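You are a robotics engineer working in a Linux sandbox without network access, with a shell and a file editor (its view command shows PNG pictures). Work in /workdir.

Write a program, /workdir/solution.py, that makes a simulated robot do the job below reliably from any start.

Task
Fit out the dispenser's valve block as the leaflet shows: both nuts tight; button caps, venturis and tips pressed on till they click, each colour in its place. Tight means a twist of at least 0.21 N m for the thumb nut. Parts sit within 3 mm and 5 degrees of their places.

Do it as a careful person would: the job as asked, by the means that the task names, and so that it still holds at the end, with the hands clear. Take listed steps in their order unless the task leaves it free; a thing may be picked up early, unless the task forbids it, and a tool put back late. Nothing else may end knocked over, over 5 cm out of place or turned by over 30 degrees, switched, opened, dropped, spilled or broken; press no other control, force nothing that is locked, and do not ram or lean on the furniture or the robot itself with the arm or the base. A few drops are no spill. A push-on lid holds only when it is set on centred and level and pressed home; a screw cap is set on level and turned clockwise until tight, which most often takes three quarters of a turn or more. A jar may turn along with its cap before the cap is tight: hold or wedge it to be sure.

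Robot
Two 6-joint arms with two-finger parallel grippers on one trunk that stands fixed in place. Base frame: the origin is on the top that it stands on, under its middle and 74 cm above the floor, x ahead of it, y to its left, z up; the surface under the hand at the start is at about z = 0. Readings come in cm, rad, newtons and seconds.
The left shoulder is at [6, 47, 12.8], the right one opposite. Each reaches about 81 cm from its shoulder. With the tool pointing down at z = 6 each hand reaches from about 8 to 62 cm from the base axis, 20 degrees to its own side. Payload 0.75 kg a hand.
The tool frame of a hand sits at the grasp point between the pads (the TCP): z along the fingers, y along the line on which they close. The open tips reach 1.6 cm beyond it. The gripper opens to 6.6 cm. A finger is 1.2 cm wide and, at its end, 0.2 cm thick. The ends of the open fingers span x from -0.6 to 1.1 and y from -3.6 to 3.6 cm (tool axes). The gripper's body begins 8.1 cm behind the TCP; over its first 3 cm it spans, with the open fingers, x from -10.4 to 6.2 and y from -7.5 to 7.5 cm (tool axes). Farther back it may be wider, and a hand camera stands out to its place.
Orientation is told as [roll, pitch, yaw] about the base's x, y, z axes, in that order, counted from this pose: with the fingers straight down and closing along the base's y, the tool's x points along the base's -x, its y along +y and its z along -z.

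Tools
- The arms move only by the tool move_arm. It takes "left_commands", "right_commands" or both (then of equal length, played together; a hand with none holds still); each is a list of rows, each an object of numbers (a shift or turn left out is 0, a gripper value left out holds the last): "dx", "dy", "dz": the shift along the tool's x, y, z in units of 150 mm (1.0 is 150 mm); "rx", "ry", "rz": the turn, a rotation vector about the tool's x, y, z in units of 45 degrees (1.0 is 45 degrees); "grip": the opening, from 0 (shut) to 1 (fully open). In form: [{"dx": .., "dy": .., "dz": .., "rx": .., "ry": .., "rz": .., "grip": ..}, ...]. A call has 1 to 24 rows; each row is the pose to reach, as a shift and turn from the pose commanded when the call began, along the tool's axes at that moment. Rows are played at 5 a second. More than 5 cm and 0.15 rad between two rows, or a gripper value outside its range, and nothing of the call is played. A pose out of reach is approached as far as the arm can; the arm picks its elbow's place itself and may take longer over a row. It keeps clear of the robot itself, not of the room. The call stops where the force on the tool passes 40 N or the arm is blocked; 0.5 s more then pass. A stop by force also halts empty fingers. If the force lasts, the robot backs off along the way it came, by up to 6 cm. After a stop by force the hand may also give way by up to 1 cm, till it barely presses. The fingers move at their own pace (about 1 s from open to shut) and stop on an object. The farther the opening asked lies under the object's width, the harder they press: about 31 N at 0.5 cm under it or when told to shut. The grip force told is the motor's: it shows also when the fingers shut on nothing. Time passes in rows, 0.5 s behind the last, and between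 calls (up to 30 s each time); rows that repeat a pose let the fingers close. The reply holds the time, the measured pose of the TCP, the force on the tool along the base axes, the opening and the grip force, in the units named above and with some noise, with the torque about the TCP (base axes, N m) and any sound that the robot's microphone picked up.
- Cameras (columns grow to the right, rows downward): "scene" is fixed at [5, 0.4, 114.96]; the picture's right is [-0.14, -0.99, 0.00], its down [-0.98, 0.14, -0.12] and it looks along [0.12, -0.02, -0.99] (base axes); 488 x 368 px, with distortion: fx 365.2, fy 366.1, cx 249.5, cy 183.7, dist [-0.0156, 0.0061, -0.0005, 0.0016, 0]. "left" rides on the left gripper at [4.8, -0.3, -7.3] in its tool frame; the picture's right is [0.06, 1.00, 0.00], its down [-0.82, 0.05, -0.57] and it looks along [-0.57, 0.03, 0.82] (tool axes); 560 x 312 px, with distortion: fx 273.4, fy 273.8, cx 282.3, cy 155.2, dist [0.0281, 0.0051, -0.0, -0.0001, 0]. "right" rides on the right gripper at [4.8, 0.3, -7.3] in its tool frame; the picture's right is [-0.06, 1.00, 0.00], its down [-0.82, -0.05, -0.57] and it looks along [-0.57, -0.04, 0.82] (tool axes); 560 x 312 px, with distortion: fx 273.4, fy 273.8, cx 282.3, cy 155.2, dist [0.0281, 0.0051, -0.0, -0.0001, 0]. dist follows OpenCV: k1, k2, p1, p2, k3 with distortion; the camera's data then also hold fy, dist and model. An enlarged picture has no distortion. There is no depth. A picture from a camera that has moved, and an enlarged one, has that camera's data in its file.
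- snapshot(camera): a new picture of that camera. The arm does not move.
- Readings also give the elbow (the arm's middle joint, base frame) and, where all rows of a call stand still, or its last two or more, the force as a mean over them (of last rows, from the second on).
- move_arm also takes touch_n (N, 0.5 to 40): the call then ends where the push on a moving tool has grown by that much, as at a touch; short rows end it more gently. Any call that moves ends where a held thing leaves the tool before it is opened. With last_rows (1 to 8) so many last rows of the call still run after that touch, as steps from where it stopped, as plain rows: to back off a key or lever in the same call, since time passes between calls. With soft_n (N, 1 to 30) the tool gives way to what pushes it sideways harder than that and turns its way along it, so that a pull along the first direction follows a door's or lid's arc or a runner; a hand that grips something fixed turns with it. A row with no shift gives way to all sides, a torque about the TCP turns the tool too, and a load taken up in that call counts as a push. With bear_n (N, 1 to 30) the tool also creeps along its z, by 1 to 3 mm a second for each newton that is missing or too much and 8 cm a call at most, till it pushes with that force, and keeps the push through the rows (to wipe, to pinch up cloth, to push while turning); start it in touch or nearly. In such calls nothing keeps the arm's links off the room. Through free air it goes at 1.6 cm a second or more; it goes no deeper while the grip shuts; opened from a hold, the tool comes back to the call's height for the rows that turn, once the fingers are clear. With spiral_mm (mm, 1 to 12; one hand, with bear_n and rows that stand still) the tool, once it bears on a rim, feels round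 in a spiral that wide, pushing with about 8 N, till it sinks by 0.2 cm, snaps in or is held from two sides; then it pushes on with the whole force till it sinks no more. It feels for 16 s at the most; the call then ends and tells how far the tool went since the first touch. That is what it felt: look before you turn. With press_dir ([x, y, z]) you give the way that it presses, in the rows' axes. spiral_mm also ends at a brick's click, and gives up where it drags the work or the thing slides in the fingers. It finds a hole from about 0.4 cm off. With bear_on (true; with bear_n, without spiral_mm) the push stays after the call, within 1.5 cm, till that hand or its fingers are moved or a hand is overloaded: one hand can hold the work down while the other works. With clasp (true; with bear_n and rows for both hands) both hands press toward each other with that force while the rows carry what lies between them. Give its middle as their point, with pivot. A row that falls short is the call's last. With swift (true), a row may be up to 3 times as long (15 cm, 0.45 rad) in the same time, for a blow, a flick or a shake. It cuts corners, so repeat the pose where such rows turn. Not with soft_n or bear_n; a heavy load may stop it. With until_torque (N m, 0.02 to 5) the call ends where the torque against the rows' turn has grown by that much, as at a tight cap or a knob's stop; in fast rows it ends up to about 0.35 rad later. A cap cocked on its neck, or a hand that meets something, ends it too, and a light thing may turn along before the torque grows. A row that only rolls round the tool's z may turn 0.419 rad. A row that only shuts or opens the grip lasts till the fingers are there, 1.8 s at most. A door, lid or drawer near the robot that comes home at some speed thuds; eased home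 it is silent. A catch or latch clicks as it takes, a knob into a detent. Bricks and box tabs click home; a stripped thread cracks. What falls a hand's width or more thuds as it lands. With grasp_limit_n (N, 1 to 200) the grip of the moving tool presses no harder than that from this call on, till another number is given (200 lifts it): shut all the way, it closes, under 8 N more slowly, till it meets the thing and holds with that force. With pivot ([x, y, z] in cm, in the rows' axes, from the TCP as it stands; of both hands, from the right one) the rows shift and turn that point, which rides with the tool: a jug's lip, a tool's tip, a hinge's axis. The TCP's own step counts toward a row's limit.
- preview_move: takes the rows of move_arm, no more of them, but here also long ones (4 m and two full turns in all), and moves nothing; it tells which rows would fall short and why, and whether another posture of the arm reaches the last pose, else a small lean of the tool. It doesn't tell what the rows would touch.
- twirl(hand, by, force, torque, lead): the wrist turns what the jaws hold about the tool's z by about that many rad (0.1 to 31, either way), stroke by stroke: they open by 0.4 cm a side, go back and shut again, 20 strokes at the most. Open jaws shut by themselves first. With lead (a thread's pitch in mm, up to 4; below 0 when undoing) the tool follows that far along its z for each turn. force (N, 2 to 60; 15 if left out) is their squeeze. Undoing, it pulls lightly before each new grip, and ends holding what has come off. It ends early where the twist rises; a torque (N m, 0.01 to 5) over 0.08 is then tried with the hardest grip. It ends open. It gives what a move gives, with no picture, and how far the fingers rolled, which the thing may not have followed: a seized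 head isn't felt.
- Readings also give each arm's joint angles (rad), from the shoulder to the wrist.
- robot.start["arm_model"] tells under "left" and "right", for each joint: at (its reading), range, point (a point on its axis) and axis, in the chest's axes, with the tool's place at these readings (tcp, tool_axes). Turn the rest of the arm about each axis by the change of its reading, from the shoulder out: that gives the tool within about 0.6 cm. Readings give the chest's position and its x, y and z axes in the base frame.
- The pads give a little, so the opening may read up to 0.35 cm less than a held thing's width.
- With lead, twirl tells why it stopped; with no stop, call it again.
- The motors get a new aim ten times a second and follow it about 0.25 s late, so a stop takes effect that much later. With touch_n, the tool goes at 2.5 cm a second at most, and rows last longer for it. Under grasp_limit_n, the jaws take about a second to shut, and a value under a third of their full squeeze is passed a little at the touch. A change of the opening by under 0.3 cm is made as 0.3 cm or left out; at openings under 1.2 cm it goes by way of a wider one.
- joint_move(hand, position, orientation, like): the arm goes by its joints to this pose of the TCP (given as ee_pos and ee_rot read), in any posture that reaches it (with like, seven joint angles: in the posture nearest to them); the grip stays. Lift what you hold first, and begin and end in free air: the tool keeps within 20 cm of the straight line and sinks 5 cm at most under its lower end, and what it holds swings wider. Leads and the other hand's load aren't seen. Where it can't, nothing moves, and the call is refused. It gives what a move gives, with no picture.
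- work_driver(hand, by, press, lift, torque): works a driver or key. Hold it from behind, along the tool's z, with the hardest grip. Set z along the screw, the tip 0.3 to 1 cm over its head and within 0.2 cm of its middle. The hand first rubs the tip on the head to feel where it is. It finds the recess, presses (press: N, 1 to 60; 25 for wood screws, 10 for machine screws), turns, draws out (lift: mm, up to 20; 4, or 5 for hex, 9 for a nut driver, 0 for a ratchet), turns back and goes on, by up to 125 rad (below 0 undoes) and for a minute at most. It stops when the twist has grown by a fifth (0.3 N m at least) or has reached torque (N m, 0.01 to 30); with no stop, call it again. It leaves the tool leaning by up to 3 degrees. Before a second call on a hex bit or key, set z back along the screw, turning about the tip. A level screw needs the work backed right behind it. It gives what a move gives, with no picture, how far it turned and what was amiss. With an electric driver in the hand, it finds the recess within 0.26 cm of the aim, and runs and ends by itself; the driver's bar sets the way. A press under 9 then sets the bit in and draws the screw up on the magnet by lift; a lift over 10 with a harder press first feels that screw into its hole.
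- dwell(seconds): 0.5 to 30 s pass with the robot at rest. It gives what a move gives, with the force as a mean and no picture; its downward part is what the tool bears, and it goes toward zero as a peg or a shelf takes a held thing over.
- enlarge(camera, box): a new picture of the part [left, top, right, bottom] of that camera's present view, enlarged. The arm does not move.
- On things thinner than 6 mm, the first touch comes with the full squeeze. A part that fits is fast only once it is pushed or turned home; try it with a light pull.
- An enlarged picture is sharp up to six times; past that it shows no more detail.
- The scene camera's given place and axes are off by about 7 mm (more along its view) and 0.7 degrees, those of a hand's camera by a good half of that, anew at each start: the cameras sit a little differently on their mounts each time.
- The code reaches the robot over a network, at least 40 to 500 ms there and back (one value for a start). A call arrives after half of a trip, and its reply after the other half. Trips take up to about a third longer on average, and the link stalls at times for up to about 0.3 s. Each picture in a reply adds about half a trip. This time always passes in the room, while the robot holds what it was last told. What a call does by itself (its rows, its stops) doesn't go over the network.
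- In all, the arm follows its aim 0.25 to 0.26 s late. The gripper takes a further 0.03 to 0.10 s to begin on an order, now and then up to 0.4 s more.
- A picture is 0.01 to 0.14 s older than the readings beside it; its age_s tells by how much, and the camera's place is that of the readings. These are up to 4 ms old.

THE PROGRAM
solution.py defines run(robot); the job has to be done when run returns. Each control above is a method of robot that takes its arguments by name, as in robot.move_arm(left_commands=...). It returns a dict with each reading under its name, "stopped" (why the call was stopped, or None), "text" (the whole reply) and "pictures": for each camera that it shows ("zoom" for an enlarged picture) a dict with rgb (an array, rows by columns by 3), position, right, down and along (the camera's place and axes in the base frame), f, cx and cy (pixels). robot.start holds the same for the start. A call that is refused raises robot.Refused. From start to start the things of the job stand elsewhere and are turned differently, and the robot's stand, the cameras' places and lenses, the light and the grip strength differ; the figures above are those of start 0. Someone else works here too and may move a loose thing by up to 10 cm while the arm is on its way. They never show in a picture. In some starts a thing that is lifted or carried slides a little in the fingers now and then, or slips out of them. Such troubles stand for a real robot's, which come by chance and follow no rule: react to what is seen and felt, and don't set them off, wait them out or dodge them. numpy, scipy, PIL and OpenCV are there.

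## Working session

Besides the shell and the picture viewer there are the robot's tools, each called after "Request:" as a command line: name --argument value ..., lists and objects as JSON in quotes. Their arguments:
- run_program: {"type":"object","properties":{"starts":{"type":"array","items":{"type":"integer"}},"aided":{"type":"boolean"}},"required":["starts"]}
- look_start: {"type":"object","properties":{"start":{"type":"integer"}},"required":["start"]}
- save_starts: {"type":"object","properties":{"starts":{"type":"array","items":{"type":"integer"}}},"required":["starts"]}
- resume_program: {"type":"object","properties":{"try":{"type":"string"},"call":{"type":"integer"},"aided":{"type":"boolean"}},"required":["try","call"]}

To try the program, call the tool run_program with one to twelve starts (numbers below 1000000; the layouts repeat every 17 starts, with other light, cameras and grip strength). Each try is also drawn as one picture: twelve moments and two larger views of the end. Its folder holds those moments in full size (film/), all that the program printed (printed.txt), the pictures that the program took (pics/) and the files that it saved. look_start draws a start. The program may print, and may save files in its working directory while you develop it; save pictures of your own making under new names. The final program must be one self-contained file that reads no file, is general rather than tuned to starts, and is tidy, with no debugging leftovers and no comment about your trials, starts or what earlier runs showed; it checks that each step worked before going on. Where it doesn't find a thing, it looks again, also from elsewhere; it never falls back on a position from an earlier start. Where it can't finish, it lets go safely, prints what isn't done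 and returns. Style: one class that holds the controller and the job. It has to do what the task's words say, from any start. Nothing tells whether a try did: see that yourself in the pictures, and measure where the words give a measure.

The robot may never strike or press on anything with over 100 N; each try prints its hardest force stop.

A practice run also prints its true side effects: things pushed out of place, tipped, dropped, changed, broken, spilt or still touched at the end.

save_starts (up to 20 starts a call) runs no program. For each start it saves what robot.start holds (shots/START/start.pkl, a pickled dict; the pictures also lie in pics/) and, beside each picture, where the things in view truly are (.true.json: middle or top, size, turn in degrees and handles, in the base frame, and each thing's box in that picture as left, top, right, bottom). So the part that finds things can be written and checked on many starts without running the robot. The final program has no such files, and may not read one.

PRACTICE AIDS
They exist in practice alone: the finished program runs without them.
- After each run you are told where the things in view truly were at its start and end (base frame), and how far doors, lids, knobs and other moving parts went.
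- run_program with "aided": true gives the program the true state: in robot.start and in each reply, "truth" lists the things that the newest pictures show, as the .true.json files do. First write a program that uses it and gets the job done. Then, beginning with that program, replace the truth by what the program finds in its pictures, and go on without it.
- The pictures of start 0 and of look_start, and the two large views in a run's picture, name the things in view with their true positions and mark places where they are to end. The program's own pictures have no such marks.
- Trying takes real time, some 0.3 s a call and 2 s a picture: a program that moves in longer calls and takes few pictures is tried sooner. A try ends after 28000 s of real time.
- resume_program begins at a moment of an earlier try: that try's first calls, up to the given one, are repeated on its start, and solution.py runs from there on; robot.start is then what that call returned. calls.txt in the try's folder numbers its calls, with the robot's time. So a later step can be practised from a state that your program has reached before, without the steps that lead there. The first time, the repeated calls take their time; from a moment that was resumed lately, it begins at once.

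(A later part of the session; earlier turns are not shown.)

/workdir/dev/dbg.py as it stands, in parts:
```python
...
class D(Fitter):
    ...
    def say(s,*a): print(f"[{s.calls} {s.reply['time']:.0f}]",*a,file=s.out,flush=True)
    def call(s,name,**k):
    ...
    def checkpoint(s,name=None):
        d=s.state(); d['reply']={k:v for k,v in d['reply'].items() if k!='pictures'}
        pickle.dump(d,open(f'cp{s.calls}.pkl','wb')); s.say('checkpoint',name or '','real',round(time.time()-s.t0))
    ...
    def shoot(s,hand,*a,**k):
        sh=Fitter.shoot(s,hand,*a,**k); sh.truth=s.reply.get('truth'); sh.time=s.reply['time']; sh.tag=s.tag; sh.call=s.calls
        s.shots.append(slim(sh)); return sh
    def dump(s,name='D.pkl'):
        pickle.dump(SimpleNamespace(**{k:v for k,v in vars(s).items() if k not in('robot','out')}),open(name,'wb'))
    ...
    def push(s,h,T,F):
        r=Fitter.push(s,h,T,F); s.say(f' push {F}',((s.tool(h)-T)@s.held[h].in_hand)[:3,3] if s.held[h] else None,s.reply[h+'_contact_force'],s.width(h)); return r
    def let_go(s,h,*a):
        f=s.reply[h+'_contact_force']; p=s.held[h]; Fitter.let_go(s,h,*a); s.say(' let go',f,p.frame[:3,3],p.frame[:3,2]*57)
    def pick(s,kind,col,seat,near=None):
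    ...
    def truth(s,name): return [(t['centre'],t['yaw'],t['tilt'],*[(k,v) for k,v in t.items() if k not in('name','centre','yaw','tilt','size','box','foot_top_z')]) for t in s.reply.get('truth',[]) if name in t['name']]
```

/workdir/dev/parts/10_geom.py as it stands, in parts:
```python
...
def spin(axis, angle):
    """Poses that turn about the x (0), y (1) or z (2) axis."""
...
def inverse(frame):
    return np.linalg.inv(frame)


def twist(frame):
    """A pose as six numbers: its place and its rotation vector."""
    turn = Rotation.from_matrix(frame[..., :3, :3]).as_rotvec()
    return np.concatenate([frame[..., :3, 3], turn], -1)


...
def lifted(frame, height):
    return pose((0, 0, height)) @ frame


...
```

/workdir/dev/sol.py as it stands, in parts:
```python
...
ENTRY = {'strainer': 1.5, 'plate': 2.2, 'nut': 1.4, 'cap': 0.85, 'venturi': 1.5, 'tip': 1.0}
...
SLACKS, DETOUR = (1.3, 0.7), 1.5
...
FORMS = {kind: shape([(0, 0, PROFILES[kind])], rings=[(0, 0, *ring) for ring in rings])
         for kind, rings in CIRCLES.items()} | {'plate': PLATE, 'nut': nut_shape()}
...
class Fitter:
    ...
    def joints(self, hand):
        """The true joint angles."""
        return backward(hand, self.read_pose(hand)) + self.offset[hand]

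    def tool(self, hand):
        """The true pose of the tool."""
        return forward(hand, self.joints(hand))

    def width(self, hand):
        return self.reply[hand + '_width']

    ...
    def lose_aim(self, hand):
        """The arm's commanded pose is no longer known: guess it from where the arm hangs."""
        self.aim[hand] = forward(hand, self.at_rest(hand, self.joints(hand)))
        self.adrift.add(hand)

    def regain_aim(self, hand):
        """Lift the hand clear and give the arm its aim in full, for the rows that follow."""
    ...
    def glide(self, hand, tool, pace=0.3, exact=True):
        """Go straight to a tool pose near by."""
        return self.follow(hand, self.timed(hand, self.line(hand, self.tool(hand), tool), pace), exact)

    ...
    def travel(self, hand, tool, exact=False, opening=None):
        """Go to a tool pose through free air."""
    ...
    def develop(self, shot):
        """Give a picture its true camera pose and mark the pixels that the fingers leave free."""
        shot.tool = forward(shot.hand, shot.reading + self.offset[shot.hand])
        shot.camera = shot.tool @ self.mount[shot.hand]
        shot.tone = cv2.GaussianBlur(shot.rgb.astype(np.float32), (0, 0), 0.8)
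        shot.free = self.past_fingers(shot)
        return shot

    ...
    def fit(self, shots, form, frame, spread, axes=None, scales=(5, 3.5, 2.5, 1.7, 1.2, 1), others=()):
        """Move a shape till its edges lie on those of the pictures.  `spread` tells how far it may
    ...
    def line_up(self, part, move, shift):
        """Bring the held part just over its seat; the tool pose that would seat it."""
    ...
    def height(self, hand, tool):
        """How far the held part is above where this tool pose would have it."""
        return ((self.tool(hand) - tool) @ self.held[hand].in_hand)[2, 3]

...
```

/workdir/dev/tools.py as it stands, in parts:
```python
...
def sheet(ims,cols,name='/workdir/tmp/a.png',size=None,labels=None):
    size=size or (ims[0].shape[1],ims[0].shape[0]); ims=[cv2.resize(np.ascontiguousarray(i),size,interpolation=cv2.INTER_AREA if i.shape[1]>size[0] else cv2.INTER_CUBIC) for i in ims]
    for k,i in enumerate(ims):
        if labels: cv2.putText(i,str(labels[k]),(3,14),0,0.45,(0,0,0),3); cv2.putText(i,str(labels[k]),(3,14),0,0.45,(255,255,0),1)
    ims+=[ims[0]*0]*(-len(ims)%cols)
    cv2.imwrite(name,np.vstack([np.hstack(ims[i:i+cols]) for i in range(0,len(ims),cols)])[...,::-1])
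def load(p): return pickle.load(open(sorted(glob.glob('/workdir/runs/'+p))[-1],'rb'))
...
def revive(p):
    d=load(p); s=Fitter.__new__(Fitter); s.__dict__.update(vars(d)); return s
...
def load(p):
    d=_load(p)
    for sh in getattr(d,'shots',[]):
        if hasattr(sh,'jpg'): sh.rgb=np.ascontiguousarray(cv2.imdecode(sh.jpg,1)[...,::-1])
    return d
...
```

```bash
cd /workdir && cat $(ls -d runs/* | tail -1)/log.txt | cut -c1-500
```

```text
[148 270] EXAMINE nut/black[ 48.6 -29.2   0.8]^:0.84
[151 273] revise - [] + []
[151 273]  identify False nut/black[ 48.6 -29.2   0.8]^:0.84 [0. 0. 0.] [0.47]
[151 273] EXAMINE nut/black[ 48.6 -29.2   0.8]^:0.84
[154 276] revise - [] + []
[154 276]  identify True nut/black[ 48.6 -29.    0.7]^:0.84 [-0.03  0.15 -0.04] [0.87]
[154 276] PLAN nut/black[ 48.6 -29.    0.7]^:0.84 right 0.0 0 0 open 4.1 [ 32.79 -21.33   7.57] [0. 0. 1.] 0.1s
[158 282]  nudge 0.09->0.09 in 0 [-1.43 -1.67 -5.11  1.61  4.53  0.66]
[160 285] take True [0.94] [ 0.02  0.02 -0.04] w 2.49 31.0 [-0.7, 0.5, -1.9]
[163 288]  in hand [0.96] [-0.23  0.02  0.05] [ 0.25 -0.41  7.17] w 2.49
[163 288]  block 0.67 210 [-0.01 -0.01  0.05] [-0.07 -0.06 -0.17]
[165 291]  nudge 0.08->0.04 in 1 [-2.05 -1.87 -4.37  2.38  4.28 -0.15]
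[167 291]  in hand [0.95] [-0.03 -0.01  0.04] [ 0.2  -0.65  0.  ] w 2.49
[167 291]  block 0.7 206 [-0.02 -0.05  0.07] [ 0.03 -0.05 -0.12]
[169 294] 1.2 [-0.05 -0.08  1.46] [-1.3, -1.5, -0.6] [-0.01, -0.05, 0.03] 2.49 -0.02170952396392848 []
[171 296] 0.8 [0.05 0.08 1.17] [0.0, 1.0, 0.9] [-0.09, 0.04, 0.0] 2.49 -0.028027166978382482 []
[173 298] 0.4 [0.04 0.12 0.61] [0.9, 2.5, -3.6] [0.07, -0.15, 0.03] 2.49 -0.025946513722890703 []
[173 298] checkpoint nut on real 19
[174 326] TEXT twirl None fingers rolled: 6.301 / strokes: 4
[175 326] twirl [0.17 0.3  0.58] [0.7, 1.0, 0.0] [-0.05, 0.07, 0.03] 3.93 -0.020113907400826712 []
[176 356] TEXT twirl None fingers rolled: 6.301 / strokes: 4
[177 356] twirl [0.17 0.27 0.48] [0.4, 0.2, 0.3] [-0.02, 0.0, 0.06] 3.93 -0.03143889771639047 []
[178 384] TEXT twirl None fingers rolled: 6.301 / strokes: 4
[179 384] twirl [0.2  0.24 0.34] [1.6, 0.8, 1.0] [-0.04, 0.02, 0.0] 3.92 -0.03564043446051552 []
[180 413] TEXT twirl None fingers rolled: 6.301 / strokes: 4
[181 413] twirl [0.19 0.22 0.14] [1.8, 1.2, -0.8] [-0.04, 0.1, -0.02] 3.93 -0.038644975299740966 []
[182 442] TEXT twirl None fingers rolled: 6.301 / strokes: 4
[183 442] twirl [ 0.14  0.2  -0.04] [1.0, 1.1, 0.7] [-0.07, 0.11, -0.04] 3.93 -0.03508550161648415 []
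```

```bash
cd /workdir && python - <<'E'
import sys; sys.path.insert(0,'/workdir/dev')
from tools import *
s=revive('022_start0/D.pkl'); S=[s.develop(sh) for sh in s.shots if sh.call>=169]
seat=s.seat('nut',1)
for sh in S:
    F=[s.fit([sh],FORMS['nut'],lifted(seat,z)@spin(2,k*.2),(.2,.2,.5,.03,.03,.3),scales=(6,4,3,2,1.5,1)) for k in range(4) for z in (0,.6,1.2)]
    f=max(F,key=lambda f:f.score); print(sh.call,round(f.score,2),twist(inverse(seat)@f.frame)*(1,1,1,57,57,57))
sheet([sh.rgb[40:240,150:450] for sh in S],4,size=(420,280),labels=[f'{sh.call} {sh.tag}' for sh in S])
print(s.log[-1]['reply'].keys()); print(s.log[-1]['reply']['text'])
E
```

```text
169 0.92 [ -0.047  -0.105   1.496   0.409  -0.205 -21.332]
171 0.93 [ 0.034  0.016  1.247 -0.011 -0.198 23.187]
173 0.92 [ 0.029  0.072  0.695  0.324 -0.901 22.857]
175 0.79 [ 0.021  0.065  0.635 -0.289 -0.808 23.665]
177 0.82 [ 0.029  0.061  0.491 -0.094 -0.572 23.277]
179 0.86 [ 0.01   0.06   0.357 -0.06  -0.667 24.068]
181 0.85 [ 0.017  0.038  0.229  0.009 -0.987 24.677]
183 0.84 [ 0.021  0.064  0.117  0.15  -0.889 23.528]
dict_keys(['stopped', 'text', 'time', 'left_ee_pos', 'left_ee_rot', 'left_contact_force', 'left_moment', 'left_width', 'left_gripper_force', 'left_joint angles', 'left_elbow', 'right_ee_pos', 'right_ee_rot', 'right_contact_force', 'right_moment', 'right_width', 'right_gripper_force', 'right_joint angles', 'right_elbow', 'chest position', 'chest axes', "left joints allow a turn about the tool's z of", "right joints allow a turn about the tool's z of", '1.01 times; it has an f, cx and cy of its own', 'right hand out of reach, approached as far as the arm can', 'left_mean force', 'right_mean force', '1.71 times; it has an f, cx and cy of its own', 'fingers rolled', 'strokes'])
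time: 442.2
left_ee_pos: [25.75, 46.29, 22.11]
left_ee_rot: [0.012, 0.054, 0.005]
left_contact_force: [-0.3, -0.5, -0.6]
left_mean force: [0.28, 0.27, 0.22]
left_moment: [-0.01, -0.01, 0.02]
left_width: 6.6
left_gripper_force: 0.1
left_joint angles: [0.045, -0.499, 0.0, 2.068, -0.01, 1.627, 0.051]
left_elbow: [-3.1, 47.38, 41.98]
right_ee_pos: [32.25, -21.53, 9.93]
right_ee_rot: [0.003, 0.004, 0.747]
right_contact_force: [1.0, 1.1, 0.7]
right_mean force: [0.49, 0.32, 0.65]
right_moment: [-0.07, 0.11, -0.04]
right_width: 3.93
right_gripper_force: 0.1
right_joint angles: [0.768, 0.108, 0.0, 1.876, 0.003, 1.161, 0.021]
right_elbow: [12.59, -40.6, 42.0]
chest position: [0.01, 0.0, 12.79]
chest axes: [[1.0, 0.0, 0.0], [0.0, 1.0, 0.0], [0.0, 0.0, 1.0]]
fingers rolled: 6.301
strokes: 4
```

View /workdir/tmp/a.png

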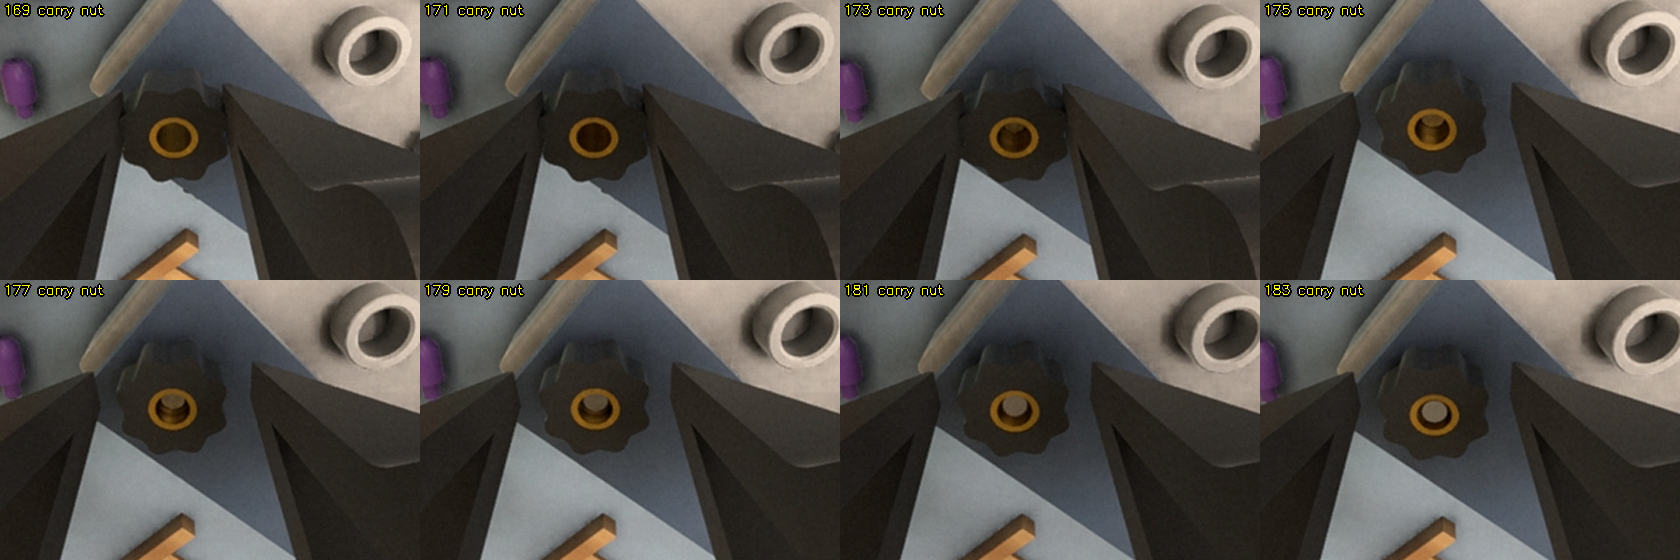

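```bash
cd /workdir && cat > solution.py <<'E'
import sys
sys.path.insert(0,'/workdir/dev')
from dbg import *
def run(robot):
    d=vars(pickle.load(open('/workdir/runs/022_start0/D.pkl','rb'))); [d.pop(k) for k in('log','shots','t0')]
    s=D(robot,d); h='right'
    try:
        def t(w):
            s.shoot(h); s.say(w,s.tool(h)[:3,3],s.reply[h+'_contact_force'],s.reply[h+'_moment'],s.width(h),s.joints(h)[5],s.truth('nut'))
        for k in range(2):
            r=s.call('twirl',hand=h,by=12.6,force=15,torque=0.35,lead=1.27); t('twirl')
        s.lose_aim(h); p=s.held[h]; s.held[h]=None; p.state='seated'; p.frame=s.seat('nut',1); s.regain_aim(h); t('up')
        s.checkpoint('nut')
        for kind,col,i,near in (('tip','orange',0,None),('tip','teal',2,None),('venturi','black',0,(39,40)),('venturi','black',1,(36,14)),('cap','green',1,None)):
            seat=s.seat(kind,i); p,m=s.pick(kind,col,seat,near)
            if p is None: continue
            h=m.hand; s.travel(h,lifted(m.put,ENTRY[kind]+.5),True); T=s.line_up(p,m,(0,0,0)); n=s.snaps
            s.glide(h,T,0.15); s.say('down',s.height(h,T))
            for F in (8,14,20,26,32):
                if s.snaps>n: break
                s.push(h,T,F)
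            s.let_go(h,m.span+SLACKS[1],'seated'); p.frame=seat; s.checkpoint(kind)
    except Exception: s.say(traceback.format_exc())
    finally: s.dump()
E
```

```text
(no output)
```

Request:
resume_program --try "022_start0" --call 183 --aided true

```text
start 0: the program ran to its end; ended at 862 s after 231 calls; force stops 0; side effects: none; picture: runs/023_start0/film.png
truly, at the start (base frame, cm): inlet strainer middle [12.5, 28.2, 1.4], turned -7.0 degrees; inlet strainer middle [45.1, 23.9, 1.4], turned -120.0 degrees; inlet strainer middle [18.3, 11.8, 1.4], turned -115.0 degrees; inlet strainer middle [23.0, 33.2, 1.4], turned 42.0 degrees; retaining plate middle [45.8, -5.1, 1.8], turned -91.0 degrees; venturi middle [38.1, 40.4, 1.2], turned 161.0 degrees; metering tip middle [25.1, -54.0, 0.8], turned -155.0 degrees; button cap middle [29.2, -43.4, 2.7], turned 95.0 degrees; venturi middle [35.3, 13.9, 1.2], turned 70.0 degrees; metering tip middle [39.7, -25.1, 0.8], turned -40.0 degrees; button cap middle [33.6, -27.2, 1.3], turned 36.0 degrees; venturi middle [52.6, 19.2, 1.2], turned -79.0 degrees; metering tip middle [23.8, -27.8, 0.8], turned -49.0 degrees; button cap middle [29.2, -52.3, 0.9], turned 156.0 degrees; venturi middle [60.8, 25.3, 1.2], turned 63.0 degrees; metering tip middle [26.3, -46.9, 0.8], turned -122.0 degrees
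truly, at the end (base frame, cm): inlet strainer middle [12.5, 28.2, 1.4], turned -7.0 degrees; inlet strainer middle [45.1, 23.9, 1.4], turned -120.0 degrees; inlet strainer middle [18.3, 11.8, 1.4], turned -115.0 degrees; retaining plate middle [32.1, -6.5, 7.3], turned -90.0 degrees; venturi middle [27.2, 3.4, 6.9], turned 1.0 degrees; metering tip middle [23.9, 3.4, 5.6], turned -56.0 degrees; button cap middle [29.2, -43.4, 2.7], turned 95.0 degrees; venturi middle [27.2, -3.2, 6.9], turned -19.0 degrees; metering tip middle [39.7, -25.1, 0.8], turned -40.0 degrees; button cap middle [33.6, -27.2, 1.3], turned 36.0 degrees; venturi middle [52.6, 19.2, 1.2], turned -79.0 degrees; metering tip middle [23.9, -9.8, 5.6], turned -8.0 degrees; button cap middle [29.2, -52.3, 0.9], turned 156.0 degrees; venturi middle [60.8, 25.3, 1.2], turned 63.0 degrees; metering tip middle [26.3, -46.9, 0.8], turned -122.0 degrees; button cap middle [53.0, -36.2, 0.9], turned 149.0 degrees
```

```bash
cd /workdir && cat $(ls -d runs/* | tail -1)/log.txt | cut -c1-330
```

```text
[184 480] TEXT twirl the twist at the wrist rose to the torque asked for fingers rolled: 7.173 / strokes: 5 / stopped: the twist at the wrist rose to the torque asked for
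[185 480] twirl [ 33.1  -21.34   9.96] [0.8, -0.8, -0.2] [0.08, 0.02, -0.02] 3.99 0.5101216383307563 [([32.1, -21.1, 8.4], 125.0, 0)]
[186 526] TEXT twirl the grip shut on nothing fingers rolled: 1.658 / strokes: 4 / stopped: the grip shut on nothing
[187 526] twirl [ 31.85 -22.66   9.84] [1.2, 0.8, 1.9] [0.03, -0.01, 0.03] 0.9 -0.1736032718625621 [([32.1, -21.1, 8.4], 124.0, 0)]
[190 528] up [ 31.84 -22.67   9.85] [0.8, 0.6, -9.2] [0.11, -0.06, 0.04] 0.88 -0.17361249532349576 [([32.1, -21.1, 8.4], 124.0, 0)]
[190 528] checkpoint nut real 41
[190 528] EXAMINE tip/orange[ 25.4 -54.    0.8]L120:0.83
[193 532] revise - [] + ['strainer/pale[ 21.9 -44.8   1.3]^:0.74', 'nut/black[ 21.2 -67.7   1.4]L150:0.49']
[193 532]  identify False tip/pink[ 26.8 -47.1   0.8]L-15:0.88 [0. 0. 0.] [0.0, 0.0, 0.0, 0.0, 0.0, 0.0]
[193 532]  identify True tip/orange[ 25.4 -54.    0.7]L115:0.83 [ 0.03 -0.01 -0.01] [0.97, 0.97, 0.97, 0.52, 0.5, 0.44]
[193 532] PLAN tip/orange[ 25.4 -54.    0.7]L115:0.83 right 6.3 8 8 open 2.8 [14.5  -6.    0.75] [1. 0. 0.] 0.4s
[200 546]  nudge 0.22->0.09 in 3 [-3.79 -3.04 -1.37  4.75  2.84 -1.96]
[202 548] take True [0.98] [-0.01  0.03 -0.01] w 1.36 30.8 [0.1, -1.0, -1.3]
[206 559]  in hand [0.94] [-0.02 -0.01 -0.03] [0.01 0.17 0.07] w 1.36
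[211 567]  let go [0.5, 3.0, 1.1] [14.56 -5.97  0.86] [57.    0.07 -0.21]
[213 567] put False [0.27] [0.11 0.11 0.  ]
[213 567] EXAMINE tip/orange[16.1 -5.9  0.8]L2:0.83
[217 574] revise - [] + []
[217 574]  identify True tip/orange[16.1 -5.4  0.7]L-0:0.83 [-0.04  0.45 -0.02] [0.63, 0.95, 0.95, 0.34, 0.36, 0.33]
[217 574] PLAN tip/orange[16.1 -5.4  0.7]L-0:0.83 left 4.0 22 23 open 2.8 [10.94 14.94  0.75] [0.71 0.71 0.  ] 0.4s
[228 596]  nudge 0.12->0.04 in 3 [-1.21 -0.41 -0.3  -0.52 -1.07  0.56]
[230 598] take True [0.95] [-0.01 -0.11 -0.01] w 1.36 30.6 [0.2, 1.4, -1.8]
[233 601]  in hand [0.8] [-0.06  0.08 -0.06] [-0.05  0.45 -0.05] w 1.37
[238 609]  let go [-0.3, -0.1, 2.5] [11.18 14.87  0.77] [40.2  40.41 -0.11]
[240 609] put True [0.95] [ 0.23 -0.06 -0.01]
[240 609] PLAN tip/orange[12.2 15.9  0.7]L45:0.83 left 1.7 53 38 open 2.8 [24.76  3.26  4.  ] [0. 0. 1.] 0.1s
[245 616]  nudge 0.10->0.04 in 1 [-1.33 -0.47  0.01 -1.29 -0.62  0.69]
[247 619] take True [0.98] [-0.01 -0.05 -0.04] w 1.37 31.0 [-0.8, 0.1, -2.4]
[251 626]  in hand [0.98] [ 0.04  0.02 -0.22] [0.09 1.46 0.07] w 1.37
[251 626]  block 0.85 102 [ 0.03  0.01 -0.02] [ 0.01 -0.02 -0.06]
[256 634]  nudge 0.08->0.04 in 4 [-0.24  2.57 -0.66 -0.22  0.48  1.27]
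[258 634]  in hand [0.95] [0.03 0.01 0.  ] [-0.45  1.06 -0.32] w 1.37
[258 634]  block 0.77 112 [ 0.02 -0.01 -0.01] [-0.01 -0.02 -0.04]
[259 636] down 0.652661119388405
[260 638]  push 8 [-0.04 -0.01  0.43] [-1.9, 2.8, 7.2] 1.37
[261 639] TEXT move_arm None heard: snap
[261 639]  push 14 [-0.04 -0.01  0.26] [-0.6, 3.5, 12.4] 1.37
[264 643]  let go [-0.6, 3.5, 12.4] [24.75  3.24  4.25] [ 0.13  0.01 57.  ]
[264 643] checkpoint tip real 100
[264 643] EXAMINE tip/teal[ 24.4 -27.9   0.8]L-135:0.85
[268 651] revise - [] + ['nut/black[ 31.7 -28.3   1.4]L90:0.54']
[268 651]  identify True tip/teal[ 24.4 -27.9   0.7]L-140:0.85 [ 0.02 -0.04 -0.02] [0.91, 0.91, 0.91, 0.48, 0.44, 0.55]
[268 651]  identify False nut/black[ 31.7 -28.3   1.4]L90:0.54 [0. 0. 0.] [0.52, 0.53, 0.54, 0.49, 0.47, 0.49]
[268 651] PLAN tip/teal[ 24.4 -27.9   0.7]L-140:0.85 right 3.6 7 8 open 2.8 [ 10.5  -30.     0.75] [1. 0. 0.] 0.4s
[272 658]  nudge 0.10->0.10 in 0 [-3.79 -3.04 -1.37  4.75  2.84 -1.96]
[274 660] take True [0.96] [-0.03  0.01  0.02] w 1.35 31.0 [-0.2, 0.2, -1.7]
[278 667]  in hand [0.91] [-0.02 -0.03  0.01] [ 0.01 -0.08 -0.01] w 1.35
[283 675]  let go [-1.3, -0.9, 2.4] [ 10.5  -29.97   0.73] [57.   -0.41 -0.25]
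[285 675] put True [0.96] [-0.01  0.12 -0.02]
[285 675] PLAN tip/teal[ 12.  -29.9   0.7]L-1:0.85 right 1.8 52 38 open 2.8 [24.65 -9.94  4.  ] [0. 0. 1.] 0.1s
[291 684]  nudge 0.13->0.04 in 2 [-2.78 -1.04 -1.61  2.75  1.3  -1.27]
[293 686] take True [0.86] [-0.13  0.02  0.04] w 1.37 30.8 [0.5, 0.2, -1.8]
[297 694]  in hand [0.99] [ 0.12 -0.   -0.25] [0.03 0.92 0.02] w 1.37
[297 694]  block 0.83 215 [ 0.02 -0.01  0.02] [ 0.12 -0.03 -0.05]
[304 705]  nudge 0.08->0.07 in 6 [ 1.2  -2.38 -1.14  1.1   0.18 -0.52]
[306 705]  in hand [0.99] [ 0.04 -0.   -0.04] [0.13 0.88 0.09] w 1.37
[306 705]  block 0.76 201 [0.01 0.   0.02] [ 0.03 -0.01 -0.03]
[307 708] down 0.39611893742080784
[308 709] TEXT move_arm None heard: snap
[308 709]  push 8 [0.03 0.04 0.27] [0.4, 0.0, 8.3] 1.37
[311 713]  let go [0.4, 0.0, 8.3] [24.68 -9.9   4.29] [-0.23 -0.21 57.  ]
[311 713] checkpoint tip real 138
[311 713] EXAMINE venturi/black[39.1 40.2  1.1]L-15:0.78
[315 720] revise - [] + []
[315 720]  identify True venturi/black[39.2 40.2  1.1]L-19:0.78 [ 0.1   0.01 -0.05] [0.85, 0.39, 0.85, 0.53, 0.53, 0.47]
[315 720] PLAN venturi/black[39.2 40.2  1.1]L-19:0.78 left 3.0 45 45 open 3.6 [22. 20.  0.] [0. 0. 1.] 0.4s
[320 728]  nudge 0.11->0.01 in 1 [-0.31  1.57 -0.31  0.33 -0.28  1.82]
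[322 731] take True [0.93] [ 0.04 -0.04 -0.04] w 2.15 31.1 [1.6, -0.4, -2.2]
[326 737]  in hand [0.86] [ 0.01  0.03 -0.  ] [ 0.13 -0.19 -0.13] w 2.15
[331 745]  let go [0.3, -0.1, 2.5] [21.99 19.98 -0.02] [ 0.46  0.16 57.  ]
[333 745] put True [0.92] [-0.02 -0.01 -0.03]
[333 745] PLAN venturi/black[22.  20.   2.8]^:0.78 left 0.1 0 0 open 3.6 [28.06  3.23  3.99] [0. 0. 1.] 0.1s
[337 752]  nudge 0.04->0.04 in 0 [-0.31  1.57 -0.31  0.33 -0.28  1.82]
[339 754] take True [0.94] [ 0.01 -0.    0.03] w 2.15 30.5 [-0.1, 0.0, -1.6]
[342 758]  in hand [0.84] [-0.02  0.01 -0.07] [ 0.07 -0.68  0.  ] w 2.15
[342 758]  block 0.77 141 [ 0.   -0.08 -0.  ] [ 0.01 -0.02 -0.05]
[343 761] down 0.2858336150480373
[344 762]  push 8 [ 0.06 -0.02  0.3 ] [-1.2, 1.0, 6.5] 2.15
[345 763]  push 14 [ 0.06 -0.01  0.28] [1.1, -0.3, 13.4] 2.15
[346 765] TEXT move_arm None heard: snap
[346 765]  push 20 [ 0.03 -0.02  0.18] [2.7, -3.2, 17.7] 2.15
[349 769]  let go [2.7, -3.2, 17.7] [28.1   3.11  4.15] [-0.04  0.39 57.  ]
[349 769] checkpoint venturi real 169
[349 769] EXAMINE venturi/black[36.3 13.7  1.1]L-15:0.76
[352 772] revise - [] + []
[352 772]  identify True venturi/black[36.2 13.6  1.1]L-21:0.76 [-0.1  -0.04 -0.05] [0.94, 0.94, 0.94, 0.49, 0.5, 0.5]
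[352 772]  identify False venturi/black[37.  14.7  2.9]L-15:0.63 [0. 0. 0.] [0.29, 0.35, 0.27, 0.32, 0.32, 0.29]
[352 772] PLAN venturi/black[36.2 13.6  1.1]L-21:0.76 left 8.8 0 0 open 6.6 [19.2  20.    1.14] [1. 0. 0.] 0.4s
[357 782]  nudge 0.10->0.08 in 1 [-0.54  1.58 -1.01  0.2  -0.13  1.07]
[359 785] take True [0.91] [ 0.02  0.07 -0.02] w 5.48 31.0 [2.0, -2.6, -0.7]
[362 788]  in hand [0.92] [-0.02  0.04  0.01] [ 0.57 -0.03 -0.2 ] w 5.48
[367 796]  let go [-0.3, 1.4, 6.0] [19.21 19.88  1.17] [57.    0.08 -0.04]
[369 796] put False [0.39] [0.   0.02 0.  ]
[369 796] EXAMINE venturi/black[22.  20.   1.1]L0:0.76
[372 798] revise - [] + ['strainer/pale[18.1 10.   1.2]L30:0.60']
[372 798]  identify True venturi/black[22.  20.3  1.1]L-3:0.76 [0.01 0.33 0.  ] [0.41, 0.44, 0.66, 0.42, 0.36, 0.4]
[372 798] PLAN venturi/black[22.  20.3  1.1]L-3:0.76 left 3.1 45 45 open 3.6 [22. 20.  0.] [0. 0. 1.] 0.5s
[377 810]  nudge 0.12->0.09 in 1 [-0.9   0.58 -0.87 -0.33 -0.96  0.91]
[379 812] take True [0.77] [-0.32  0.11 -0.05] w 2.14 31.1 [0.3, -0.7, -0.9]
[383 820]  in hand [0.9] [ 0.29  0.03 -0.32] [-0.1   0.59 -0.11] w 2.14
[388 828]  let go [1.4, -0.1, 4.7] [22.   19.97  0.1 ] [ 0.29  0.15 57.  ]
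[390 828] put True [0.79] [ 0.05 -0.02  0.03]
[390 828] PLAN venturi/black[22.1 20.   2.8]^:0.76 left 0.2 8 8 open 3.6 [28.   -3.37  3.99] [0. 0. 1.] 0.1s
[394 835]  nudge 0.09->0.09 in 0 [-0.9   0.58 -0.87 -0.33 -0.96  0.91]
[396 838] take True [0.94] [-0.02  0.02  0.01] w 2.14 31.2 [0.0, -1.4, -1.5]
[399 842]  in hand [0.86] [ 0.03  0.1  -0.07] [ 0.51 -0.15  0.07] w 2.14
[399 842]  block 0.77 223 [-0.01 -0.02 -0.01] [0.05 0.02 0.08]
[405 851]  nudge 0.05->0.01 in 5 [-0.13  2.44 -2.92  0.63  0.97 -0.81]
[407 851]  in hand [0.85] [ 0.01 -0.01 -0.01] [ 0.1  -0.01  0.01] w 2.14
[407 851]  block 0.64 217 [ 0.01 -0.01 -0.02] [ 0.06 -0.01 -0.07]
[408 854] down 0.5241582974392798
[409 855]  push 8 [-0.   -0.02  0.36] [-1.4, 3.8, 3.9] 2.14
[410 856]  push 14 [-0.   -0.01  0.35] [-0.9, 2.6, 10.6] 2.14
[411 857] TEXT move_arm None heard: snap
[411 857]  push 20 [-0.01 -0.05  0.26] [-3.2, 4.9, 15.5] 2.14
[414 862]  let go [-3.2, 4.9, 15.5] [28.01 -3.42  4.22] [-0.07  0.17 57.  ]
[414 862] checkpoint venturi real 222
[414 862] EXAMINE cap/green[ 34.1 -27.3   1.3]L135:0.80
[414 862] Traceback (most recent call last):
  File "solution.py", line 15, in run
    seat=s.seat(kind,i); p,m=s.pick(kind,col,seat,near)
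                             ~~~~~~^^^^^^^^^^^^^^^^^^^^
  File "/workdir/dev/dbg.py", line 74, in pick
    p=max(C,key=lambda p:p.merit+p.examined) if near is None else min(C,key=lambda p:norm(centre_of(p)[:2]-near))
                                                                  ~~~^^^^^^^^^^^^^^^^^^^^^^^^^^^^^^^^^^^^^^^^^^^^
ValueError: min() iterable argument is empty
```

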